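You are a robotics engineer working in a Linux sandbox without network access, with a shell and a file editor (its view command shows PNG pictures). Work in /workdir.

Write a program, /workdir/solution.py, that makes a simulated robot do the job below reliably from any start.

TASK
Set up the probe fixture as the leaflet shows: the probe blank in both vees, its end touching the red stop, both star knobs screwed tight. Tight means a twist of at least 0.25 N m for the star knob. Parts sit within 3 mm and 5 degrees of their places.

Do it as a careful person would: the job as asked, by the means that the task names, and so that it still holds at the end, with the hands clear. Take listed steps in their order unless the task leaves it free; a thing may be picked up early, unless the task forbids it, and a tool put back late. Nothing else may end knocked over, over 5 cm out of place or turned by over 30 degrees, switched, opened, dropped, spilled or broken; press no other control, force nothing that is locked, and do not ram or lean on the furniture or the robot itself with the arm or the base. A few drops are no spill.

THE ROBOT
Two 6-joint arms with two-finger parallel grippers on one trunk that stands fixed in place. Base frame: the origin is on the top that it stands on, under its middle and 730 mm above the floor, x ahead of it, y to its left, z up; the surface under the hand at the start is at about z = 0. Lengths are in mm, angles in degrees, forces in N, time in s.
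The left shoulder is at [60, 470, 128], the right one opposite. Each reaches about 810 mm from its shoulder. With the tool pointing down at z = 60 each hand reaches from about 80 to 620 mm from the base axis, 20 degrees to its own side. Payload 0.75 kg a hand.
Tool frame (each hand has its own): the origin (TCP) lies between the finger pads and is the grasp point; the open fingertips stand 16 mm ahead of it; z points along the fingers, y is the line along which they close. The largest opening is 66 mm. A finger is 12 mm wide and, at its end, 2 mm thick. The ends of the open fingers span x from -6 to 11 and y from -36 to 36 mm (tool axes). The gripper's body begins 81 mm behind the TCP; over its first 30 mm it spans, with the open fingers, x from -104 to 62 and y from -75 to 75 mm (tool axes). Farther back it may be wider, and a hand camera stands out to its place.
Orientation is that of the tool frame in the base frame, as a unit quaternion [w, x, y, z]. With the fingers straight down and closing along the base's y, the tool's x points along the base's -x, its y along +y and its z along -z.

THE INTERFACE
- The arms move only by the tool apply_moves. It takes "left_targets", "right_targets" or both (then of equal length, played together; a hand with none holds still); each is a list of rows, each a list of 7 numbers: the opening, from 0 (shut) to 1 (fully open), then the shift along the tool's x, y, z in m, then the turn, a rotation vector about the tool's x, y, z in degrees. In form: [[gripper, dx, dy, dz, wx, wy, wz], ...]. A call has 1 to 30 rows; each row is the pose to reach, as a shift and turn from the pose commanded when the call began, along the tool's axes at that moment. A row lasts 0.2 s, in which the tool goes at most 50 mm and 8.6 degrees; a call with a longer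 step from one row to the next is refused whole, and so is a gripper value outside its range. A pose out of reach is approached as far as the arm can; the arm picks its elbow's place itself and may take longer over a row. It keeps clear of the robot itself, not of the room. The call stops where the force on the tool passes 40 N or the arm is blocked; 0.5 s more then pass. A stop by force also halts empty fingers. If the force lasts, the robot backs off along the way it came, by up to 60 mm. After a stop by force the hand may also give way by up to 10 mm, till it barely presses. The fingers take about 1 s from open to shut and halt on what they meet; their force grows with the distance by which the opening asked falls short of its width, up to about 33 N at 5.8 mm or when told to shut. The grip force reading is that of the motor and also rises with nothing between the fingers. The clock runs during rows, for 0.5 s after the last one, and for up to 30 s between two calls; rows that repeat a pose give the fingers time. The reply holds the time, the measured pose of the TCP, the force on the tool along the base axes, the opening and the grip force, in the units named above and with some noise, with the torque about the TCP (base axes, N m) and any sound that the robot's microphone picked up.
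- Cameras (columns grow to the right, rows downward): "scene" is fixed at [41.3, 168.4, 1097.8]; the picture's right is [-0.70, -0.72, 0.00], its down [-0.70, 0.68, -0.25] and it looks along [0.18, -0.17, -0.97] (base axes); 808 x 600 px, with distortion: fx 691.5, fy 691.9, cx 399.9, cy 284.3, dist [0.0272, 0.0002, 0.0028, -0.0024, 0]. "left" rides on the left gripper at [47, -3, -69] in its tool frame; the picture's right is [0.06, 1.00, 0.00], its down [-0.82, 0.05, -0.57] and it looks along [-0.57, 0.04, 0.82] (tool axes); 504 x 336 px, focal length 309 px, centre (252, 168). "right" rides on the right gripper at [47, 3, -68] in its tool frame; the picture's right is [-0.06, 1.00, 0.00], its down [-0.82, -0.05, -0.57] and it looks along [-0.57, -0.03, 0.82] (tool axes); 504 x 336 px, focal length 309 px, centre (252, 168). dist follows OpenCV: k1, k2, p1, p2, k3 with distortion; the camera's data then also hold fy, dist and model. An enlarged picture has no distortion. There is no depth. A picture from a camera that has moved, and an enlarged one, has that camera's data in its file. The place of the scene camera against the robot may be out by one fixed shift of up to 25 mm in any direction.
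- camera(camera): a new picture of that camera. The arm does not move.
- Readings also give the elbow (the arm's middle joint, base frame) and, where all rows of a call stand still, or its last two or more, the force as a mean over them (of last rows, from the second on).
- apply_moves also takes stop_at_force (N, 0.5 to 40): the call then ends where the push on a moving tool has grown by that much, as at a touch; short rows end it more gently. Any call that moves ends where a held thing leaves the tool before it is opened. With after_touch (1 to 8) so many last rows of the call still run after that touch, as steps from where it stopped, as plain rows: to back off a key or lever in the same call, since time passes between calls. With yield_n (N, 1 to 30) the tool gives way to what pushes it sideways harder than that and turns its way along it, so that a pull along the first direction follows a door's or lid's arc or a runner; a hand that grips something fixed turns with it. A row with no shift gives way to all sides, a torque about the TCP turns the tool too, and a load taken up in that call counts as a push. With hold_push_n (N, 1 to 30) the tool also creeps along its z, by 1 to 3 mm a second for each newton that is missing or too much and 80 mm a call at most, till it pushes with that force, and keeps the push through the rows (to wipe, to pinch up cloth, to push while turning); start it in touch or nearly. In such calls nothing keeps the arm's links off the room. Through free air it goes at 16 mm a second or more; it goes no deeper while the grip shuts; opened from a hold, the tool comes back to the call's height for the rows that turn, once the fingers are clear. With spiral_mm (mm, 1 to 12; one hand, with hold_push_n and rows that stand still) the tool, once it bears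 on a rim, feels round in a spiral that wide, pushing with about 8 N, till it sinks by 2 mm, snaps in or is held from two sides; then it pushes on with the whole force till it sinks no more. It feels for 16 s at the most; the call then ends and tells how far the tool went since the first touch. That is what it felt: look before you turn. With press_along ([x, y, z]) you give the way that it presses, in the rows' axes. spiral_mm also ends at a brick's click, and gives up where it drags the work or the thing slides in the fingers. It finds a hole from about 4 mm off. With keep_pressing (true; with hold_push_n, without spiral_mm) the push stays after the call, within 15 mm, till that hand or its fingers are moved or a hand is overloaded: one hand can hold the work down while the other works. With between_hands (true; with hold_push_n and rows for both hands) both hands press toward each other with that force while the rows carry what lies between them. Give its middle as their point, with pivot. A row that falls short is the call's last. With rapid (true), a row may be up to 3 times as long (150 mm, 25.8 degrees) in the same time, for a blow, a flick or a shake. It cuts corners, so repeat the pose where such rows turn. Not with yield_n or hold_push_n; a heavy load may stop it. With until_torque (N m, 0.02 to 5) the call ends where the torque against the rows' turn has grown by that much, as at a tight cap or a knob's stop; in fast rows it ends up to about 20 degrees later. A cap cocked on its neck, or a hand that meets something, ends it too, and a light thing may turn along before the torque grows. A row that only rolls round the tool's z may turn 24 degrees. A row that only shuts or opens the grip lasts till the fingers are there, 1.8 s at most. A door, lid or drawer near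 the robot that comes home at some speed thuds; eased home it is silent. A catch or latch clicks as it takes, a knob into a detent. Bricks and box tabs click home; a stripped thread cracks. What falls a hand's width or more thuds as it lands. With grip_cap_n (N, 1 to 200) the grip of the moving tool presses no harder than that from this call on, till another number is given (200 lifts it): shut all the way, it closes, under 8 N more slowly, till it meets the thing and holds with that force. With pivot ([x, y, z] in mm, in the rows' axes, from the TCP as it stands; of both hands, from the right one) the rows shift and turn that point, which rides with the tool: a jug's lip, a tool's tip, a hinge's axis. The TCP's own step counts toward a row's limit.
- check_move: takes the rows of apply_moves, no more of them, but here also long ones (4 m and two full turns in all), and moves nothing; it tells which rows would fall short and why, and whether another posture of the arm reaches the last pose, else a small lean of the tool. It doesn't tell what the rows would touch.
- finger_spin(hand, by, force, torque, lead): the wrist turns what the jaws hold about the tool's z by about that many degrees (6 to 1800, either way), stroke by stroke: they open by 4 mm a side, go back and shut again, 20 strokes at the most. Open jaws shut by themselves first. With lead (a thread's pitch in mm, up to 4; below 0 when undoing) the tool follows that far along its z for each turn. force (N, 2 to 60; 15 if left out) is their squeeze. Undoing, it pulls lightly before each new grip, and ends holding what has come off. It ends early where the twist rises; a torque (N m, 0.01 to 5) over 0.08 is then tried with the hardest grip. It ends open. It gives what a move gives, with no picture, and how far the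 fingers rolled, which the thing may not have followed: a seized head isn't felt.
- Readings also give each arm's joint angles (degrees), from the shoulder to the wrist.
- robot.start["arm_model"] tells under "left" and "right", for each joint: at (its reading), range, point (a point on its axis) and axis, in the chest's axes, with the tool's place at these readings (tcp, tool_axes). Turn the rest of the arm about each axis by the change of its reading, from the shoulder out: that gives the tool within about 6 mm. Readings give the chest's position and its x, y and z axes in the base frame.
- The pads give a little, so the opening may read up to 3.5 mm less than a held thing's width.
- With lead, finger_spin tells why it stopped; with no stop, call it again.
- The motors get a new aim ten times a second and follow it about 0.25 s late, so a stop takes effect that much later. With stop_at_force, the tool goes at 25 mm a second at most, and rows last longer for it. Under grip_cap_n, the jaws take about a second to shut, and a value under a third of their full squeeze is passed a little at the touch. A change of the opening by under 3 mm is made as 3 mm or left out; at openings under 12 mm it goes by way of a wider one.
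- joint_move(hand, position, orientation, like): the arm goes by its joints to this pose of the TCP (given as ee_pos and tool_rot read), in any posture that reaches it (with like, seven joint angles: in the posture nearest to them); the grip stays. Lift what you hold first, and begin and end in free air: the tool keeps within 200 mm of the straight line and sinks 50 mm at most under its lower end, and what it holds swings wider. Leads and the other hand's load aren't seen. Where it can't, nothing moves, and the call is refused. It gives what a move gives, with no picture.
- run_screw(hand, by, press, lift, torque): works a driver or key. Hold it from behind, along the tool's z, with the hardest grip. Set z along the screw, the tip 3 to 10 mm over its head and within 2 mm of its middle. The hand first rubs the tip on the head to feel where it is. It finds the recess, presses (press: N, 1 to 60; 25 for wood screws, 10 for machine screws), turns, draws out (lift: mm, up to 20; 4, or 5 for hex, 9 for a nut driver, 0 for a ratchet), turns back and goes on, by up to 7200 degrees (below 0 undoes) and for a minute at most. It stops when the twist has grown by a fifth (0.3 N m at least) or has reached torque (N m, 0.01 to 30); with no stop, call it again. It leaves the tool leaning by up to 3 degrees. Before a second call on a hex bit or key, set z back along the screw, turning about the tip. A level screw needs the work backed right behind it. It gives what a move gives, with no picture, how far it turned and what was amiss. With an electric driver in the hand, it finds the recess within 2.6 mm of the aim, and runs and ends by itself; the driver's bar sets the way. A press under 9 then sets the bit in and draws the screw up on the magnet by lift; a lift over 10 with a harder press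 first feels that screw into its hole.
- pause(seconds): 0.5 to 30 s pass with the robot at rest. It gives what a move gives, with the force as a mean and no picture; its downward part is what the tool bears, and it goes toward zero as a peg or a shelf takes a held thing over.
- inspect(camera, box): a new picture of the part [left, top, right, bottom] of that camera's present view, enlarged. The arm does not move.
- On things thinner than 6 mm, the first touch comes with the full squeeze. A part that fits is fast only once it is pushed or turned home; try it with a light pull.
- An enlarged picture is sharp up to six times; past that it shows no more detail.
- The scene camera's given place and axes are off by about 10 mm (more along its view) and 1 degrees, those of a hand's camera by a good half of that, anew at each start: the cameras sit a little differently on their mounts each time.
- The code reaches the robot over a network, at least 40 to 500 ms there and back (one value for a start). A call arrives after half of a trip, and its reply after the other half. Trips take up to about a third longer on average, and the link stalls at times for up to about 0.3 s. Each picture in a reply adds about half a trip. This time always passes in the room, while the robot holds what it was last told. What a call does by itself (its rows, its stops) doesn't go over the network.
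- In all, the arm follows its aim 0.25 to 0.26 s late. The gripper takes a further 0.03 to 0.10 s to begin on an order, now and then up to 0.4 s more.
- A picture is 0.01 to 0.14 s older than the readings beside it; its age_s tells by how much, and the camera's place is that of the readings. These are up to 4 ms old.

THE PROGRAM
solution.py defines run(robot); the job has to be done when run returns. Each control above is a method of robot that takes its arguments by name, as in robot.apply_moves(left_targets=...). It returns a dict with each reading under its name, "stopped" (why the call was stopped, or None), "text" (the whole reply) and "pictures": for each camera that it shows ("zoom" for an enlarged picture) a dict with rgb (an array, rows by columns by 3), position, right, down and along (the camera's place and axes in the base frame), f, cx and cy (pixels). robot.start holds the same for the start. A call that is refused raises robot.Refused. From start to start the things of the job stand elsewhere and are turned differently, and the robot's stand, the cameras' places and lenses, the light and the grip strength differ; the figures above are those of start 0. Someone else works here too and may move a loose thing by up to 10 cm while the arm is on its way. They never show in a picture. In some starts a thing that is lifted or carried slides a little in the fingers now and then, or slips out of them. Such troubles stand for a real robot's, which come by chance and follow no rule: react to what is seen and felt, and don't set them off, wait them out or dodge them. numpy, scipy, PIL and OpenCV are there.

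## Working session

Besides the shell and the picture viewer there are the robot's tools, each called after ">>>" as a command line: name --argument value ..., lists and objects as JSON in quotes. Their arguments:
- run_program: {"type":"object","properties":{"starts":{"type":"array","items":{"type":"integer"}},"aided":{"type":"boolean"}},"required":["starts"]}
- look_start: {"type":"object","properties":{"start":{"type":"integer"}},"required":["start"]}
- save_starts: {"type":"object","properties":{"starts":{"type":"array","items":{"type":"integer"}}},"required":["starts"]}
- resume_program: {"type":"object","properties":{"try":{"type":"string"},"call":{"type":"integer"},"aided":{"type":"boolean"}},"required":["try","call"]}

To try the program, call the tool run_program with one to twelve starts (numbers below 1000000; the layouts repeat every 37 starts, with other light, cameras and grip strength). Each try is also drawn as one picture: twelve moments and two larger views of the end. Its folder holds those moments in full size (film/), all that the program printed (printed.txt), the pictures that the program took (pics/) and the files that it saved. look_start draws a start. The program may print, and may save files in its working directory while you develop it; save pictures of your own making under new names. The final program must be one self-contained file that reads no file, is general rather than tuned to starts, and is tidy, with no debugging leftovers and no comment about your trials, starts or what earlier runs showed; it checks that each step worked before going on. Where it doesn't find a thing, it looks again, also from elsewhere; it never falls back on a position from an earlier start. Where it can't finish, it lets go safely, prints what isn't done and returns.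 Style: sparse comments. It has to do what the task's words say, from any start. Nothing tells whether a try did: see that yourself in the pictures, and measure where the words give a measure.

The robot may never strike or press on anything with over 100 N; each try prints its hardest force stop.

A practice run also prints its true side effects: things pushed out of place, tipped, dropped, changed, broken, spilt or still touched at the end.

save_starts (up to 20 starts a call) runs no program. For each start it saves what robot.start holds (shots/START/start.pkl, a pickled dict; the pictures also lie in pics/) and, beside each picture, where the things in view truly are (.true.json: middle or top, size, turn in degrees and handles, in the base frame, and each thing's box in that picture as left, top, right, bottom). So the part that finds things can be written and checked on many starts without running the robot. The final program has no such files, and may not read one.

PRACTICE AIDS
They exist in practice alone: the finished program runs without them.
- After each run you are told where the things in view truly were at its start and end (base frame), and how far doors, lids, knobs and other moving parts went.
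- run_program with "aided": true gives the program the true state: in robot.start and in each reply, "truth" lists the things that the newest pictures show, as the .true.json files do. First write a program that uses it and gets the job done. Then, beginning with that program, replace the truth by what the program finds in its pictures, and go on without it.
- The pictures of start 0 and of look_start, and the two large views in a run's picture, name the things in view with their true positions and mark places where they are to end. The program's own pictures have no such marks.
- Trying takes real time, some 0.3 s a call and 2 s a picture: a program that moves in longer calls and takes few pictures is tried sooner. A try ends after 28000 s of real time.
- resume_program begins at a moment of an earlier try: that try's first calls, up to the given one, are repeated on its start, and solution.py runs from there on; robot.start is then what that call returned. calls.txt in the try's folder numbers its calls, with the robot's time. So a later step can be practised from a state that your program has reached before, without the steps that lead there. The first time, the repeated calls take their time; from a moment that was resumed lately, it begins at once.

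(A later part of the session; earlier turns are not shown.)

View /workdir/tmp/m.png

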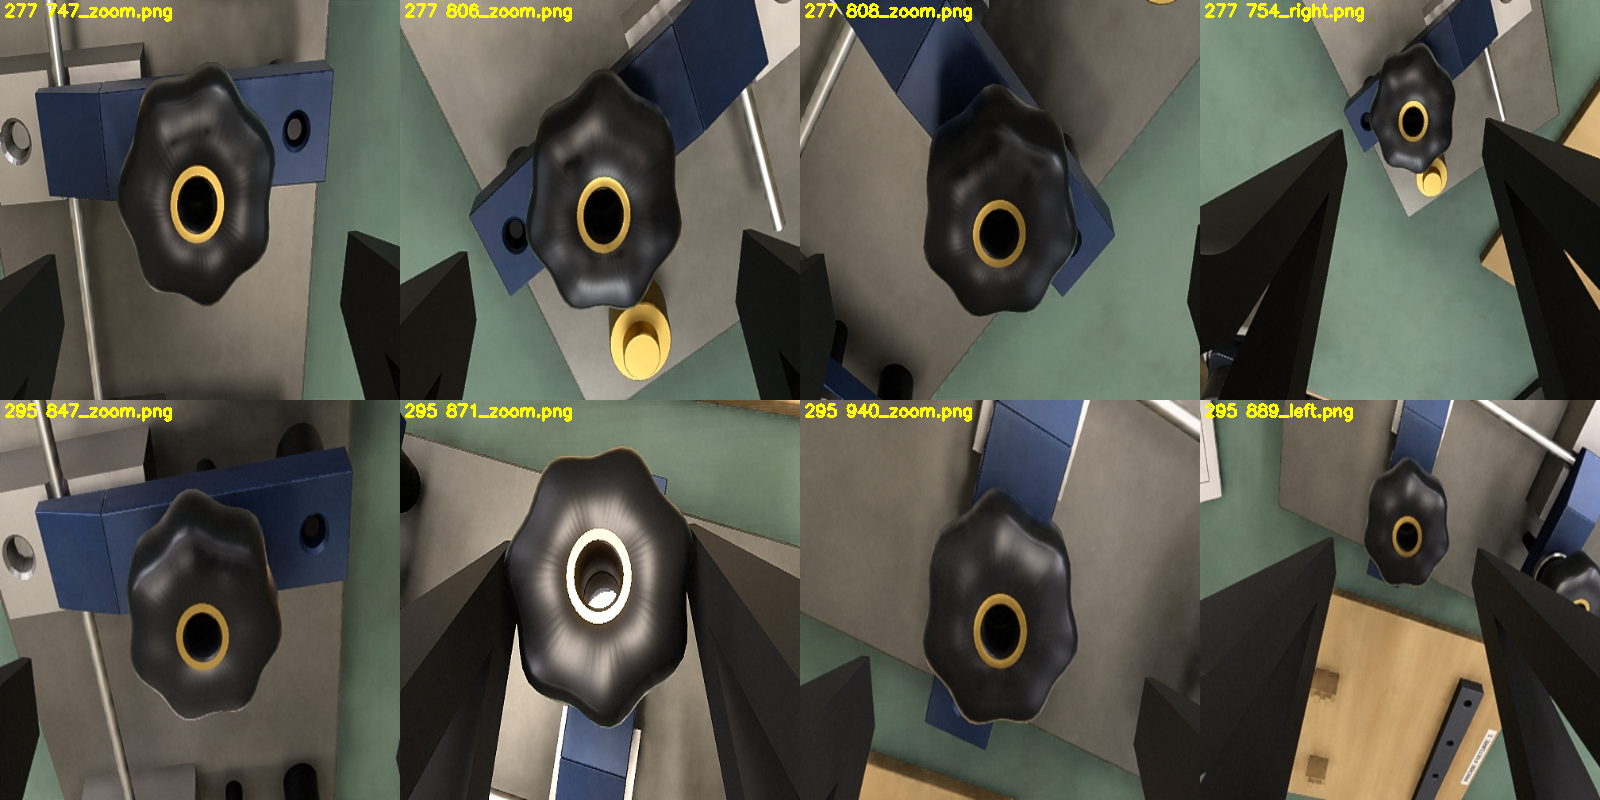

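```bash
cd /workdir; cmp solution.py runs/025_start295/solution.py && echo "identical to the tested file"; grep -n -i -E "truth|#D|open\(|pickle|\.json|trial|debug" solution.py; grep -n "^import\|^from\|print(" solution.py
```

```text
identical to the tested file
1:import contextlib
2:import copy
3:import functools
5:import cv2
6:import numpy as np
7:from scipy import ndimage
8:from scipy.spatial.transform import Rotation
2044:            print(f"Setback: the {arm.held.kind.name} missed its seat.")
2209:                print(f"Setback: {trouble}.")
2230:        print("The probe fixture is set up.")
2232:        print(f"Stopped: {reason}. Not done: {', '.join(left)}.")
```

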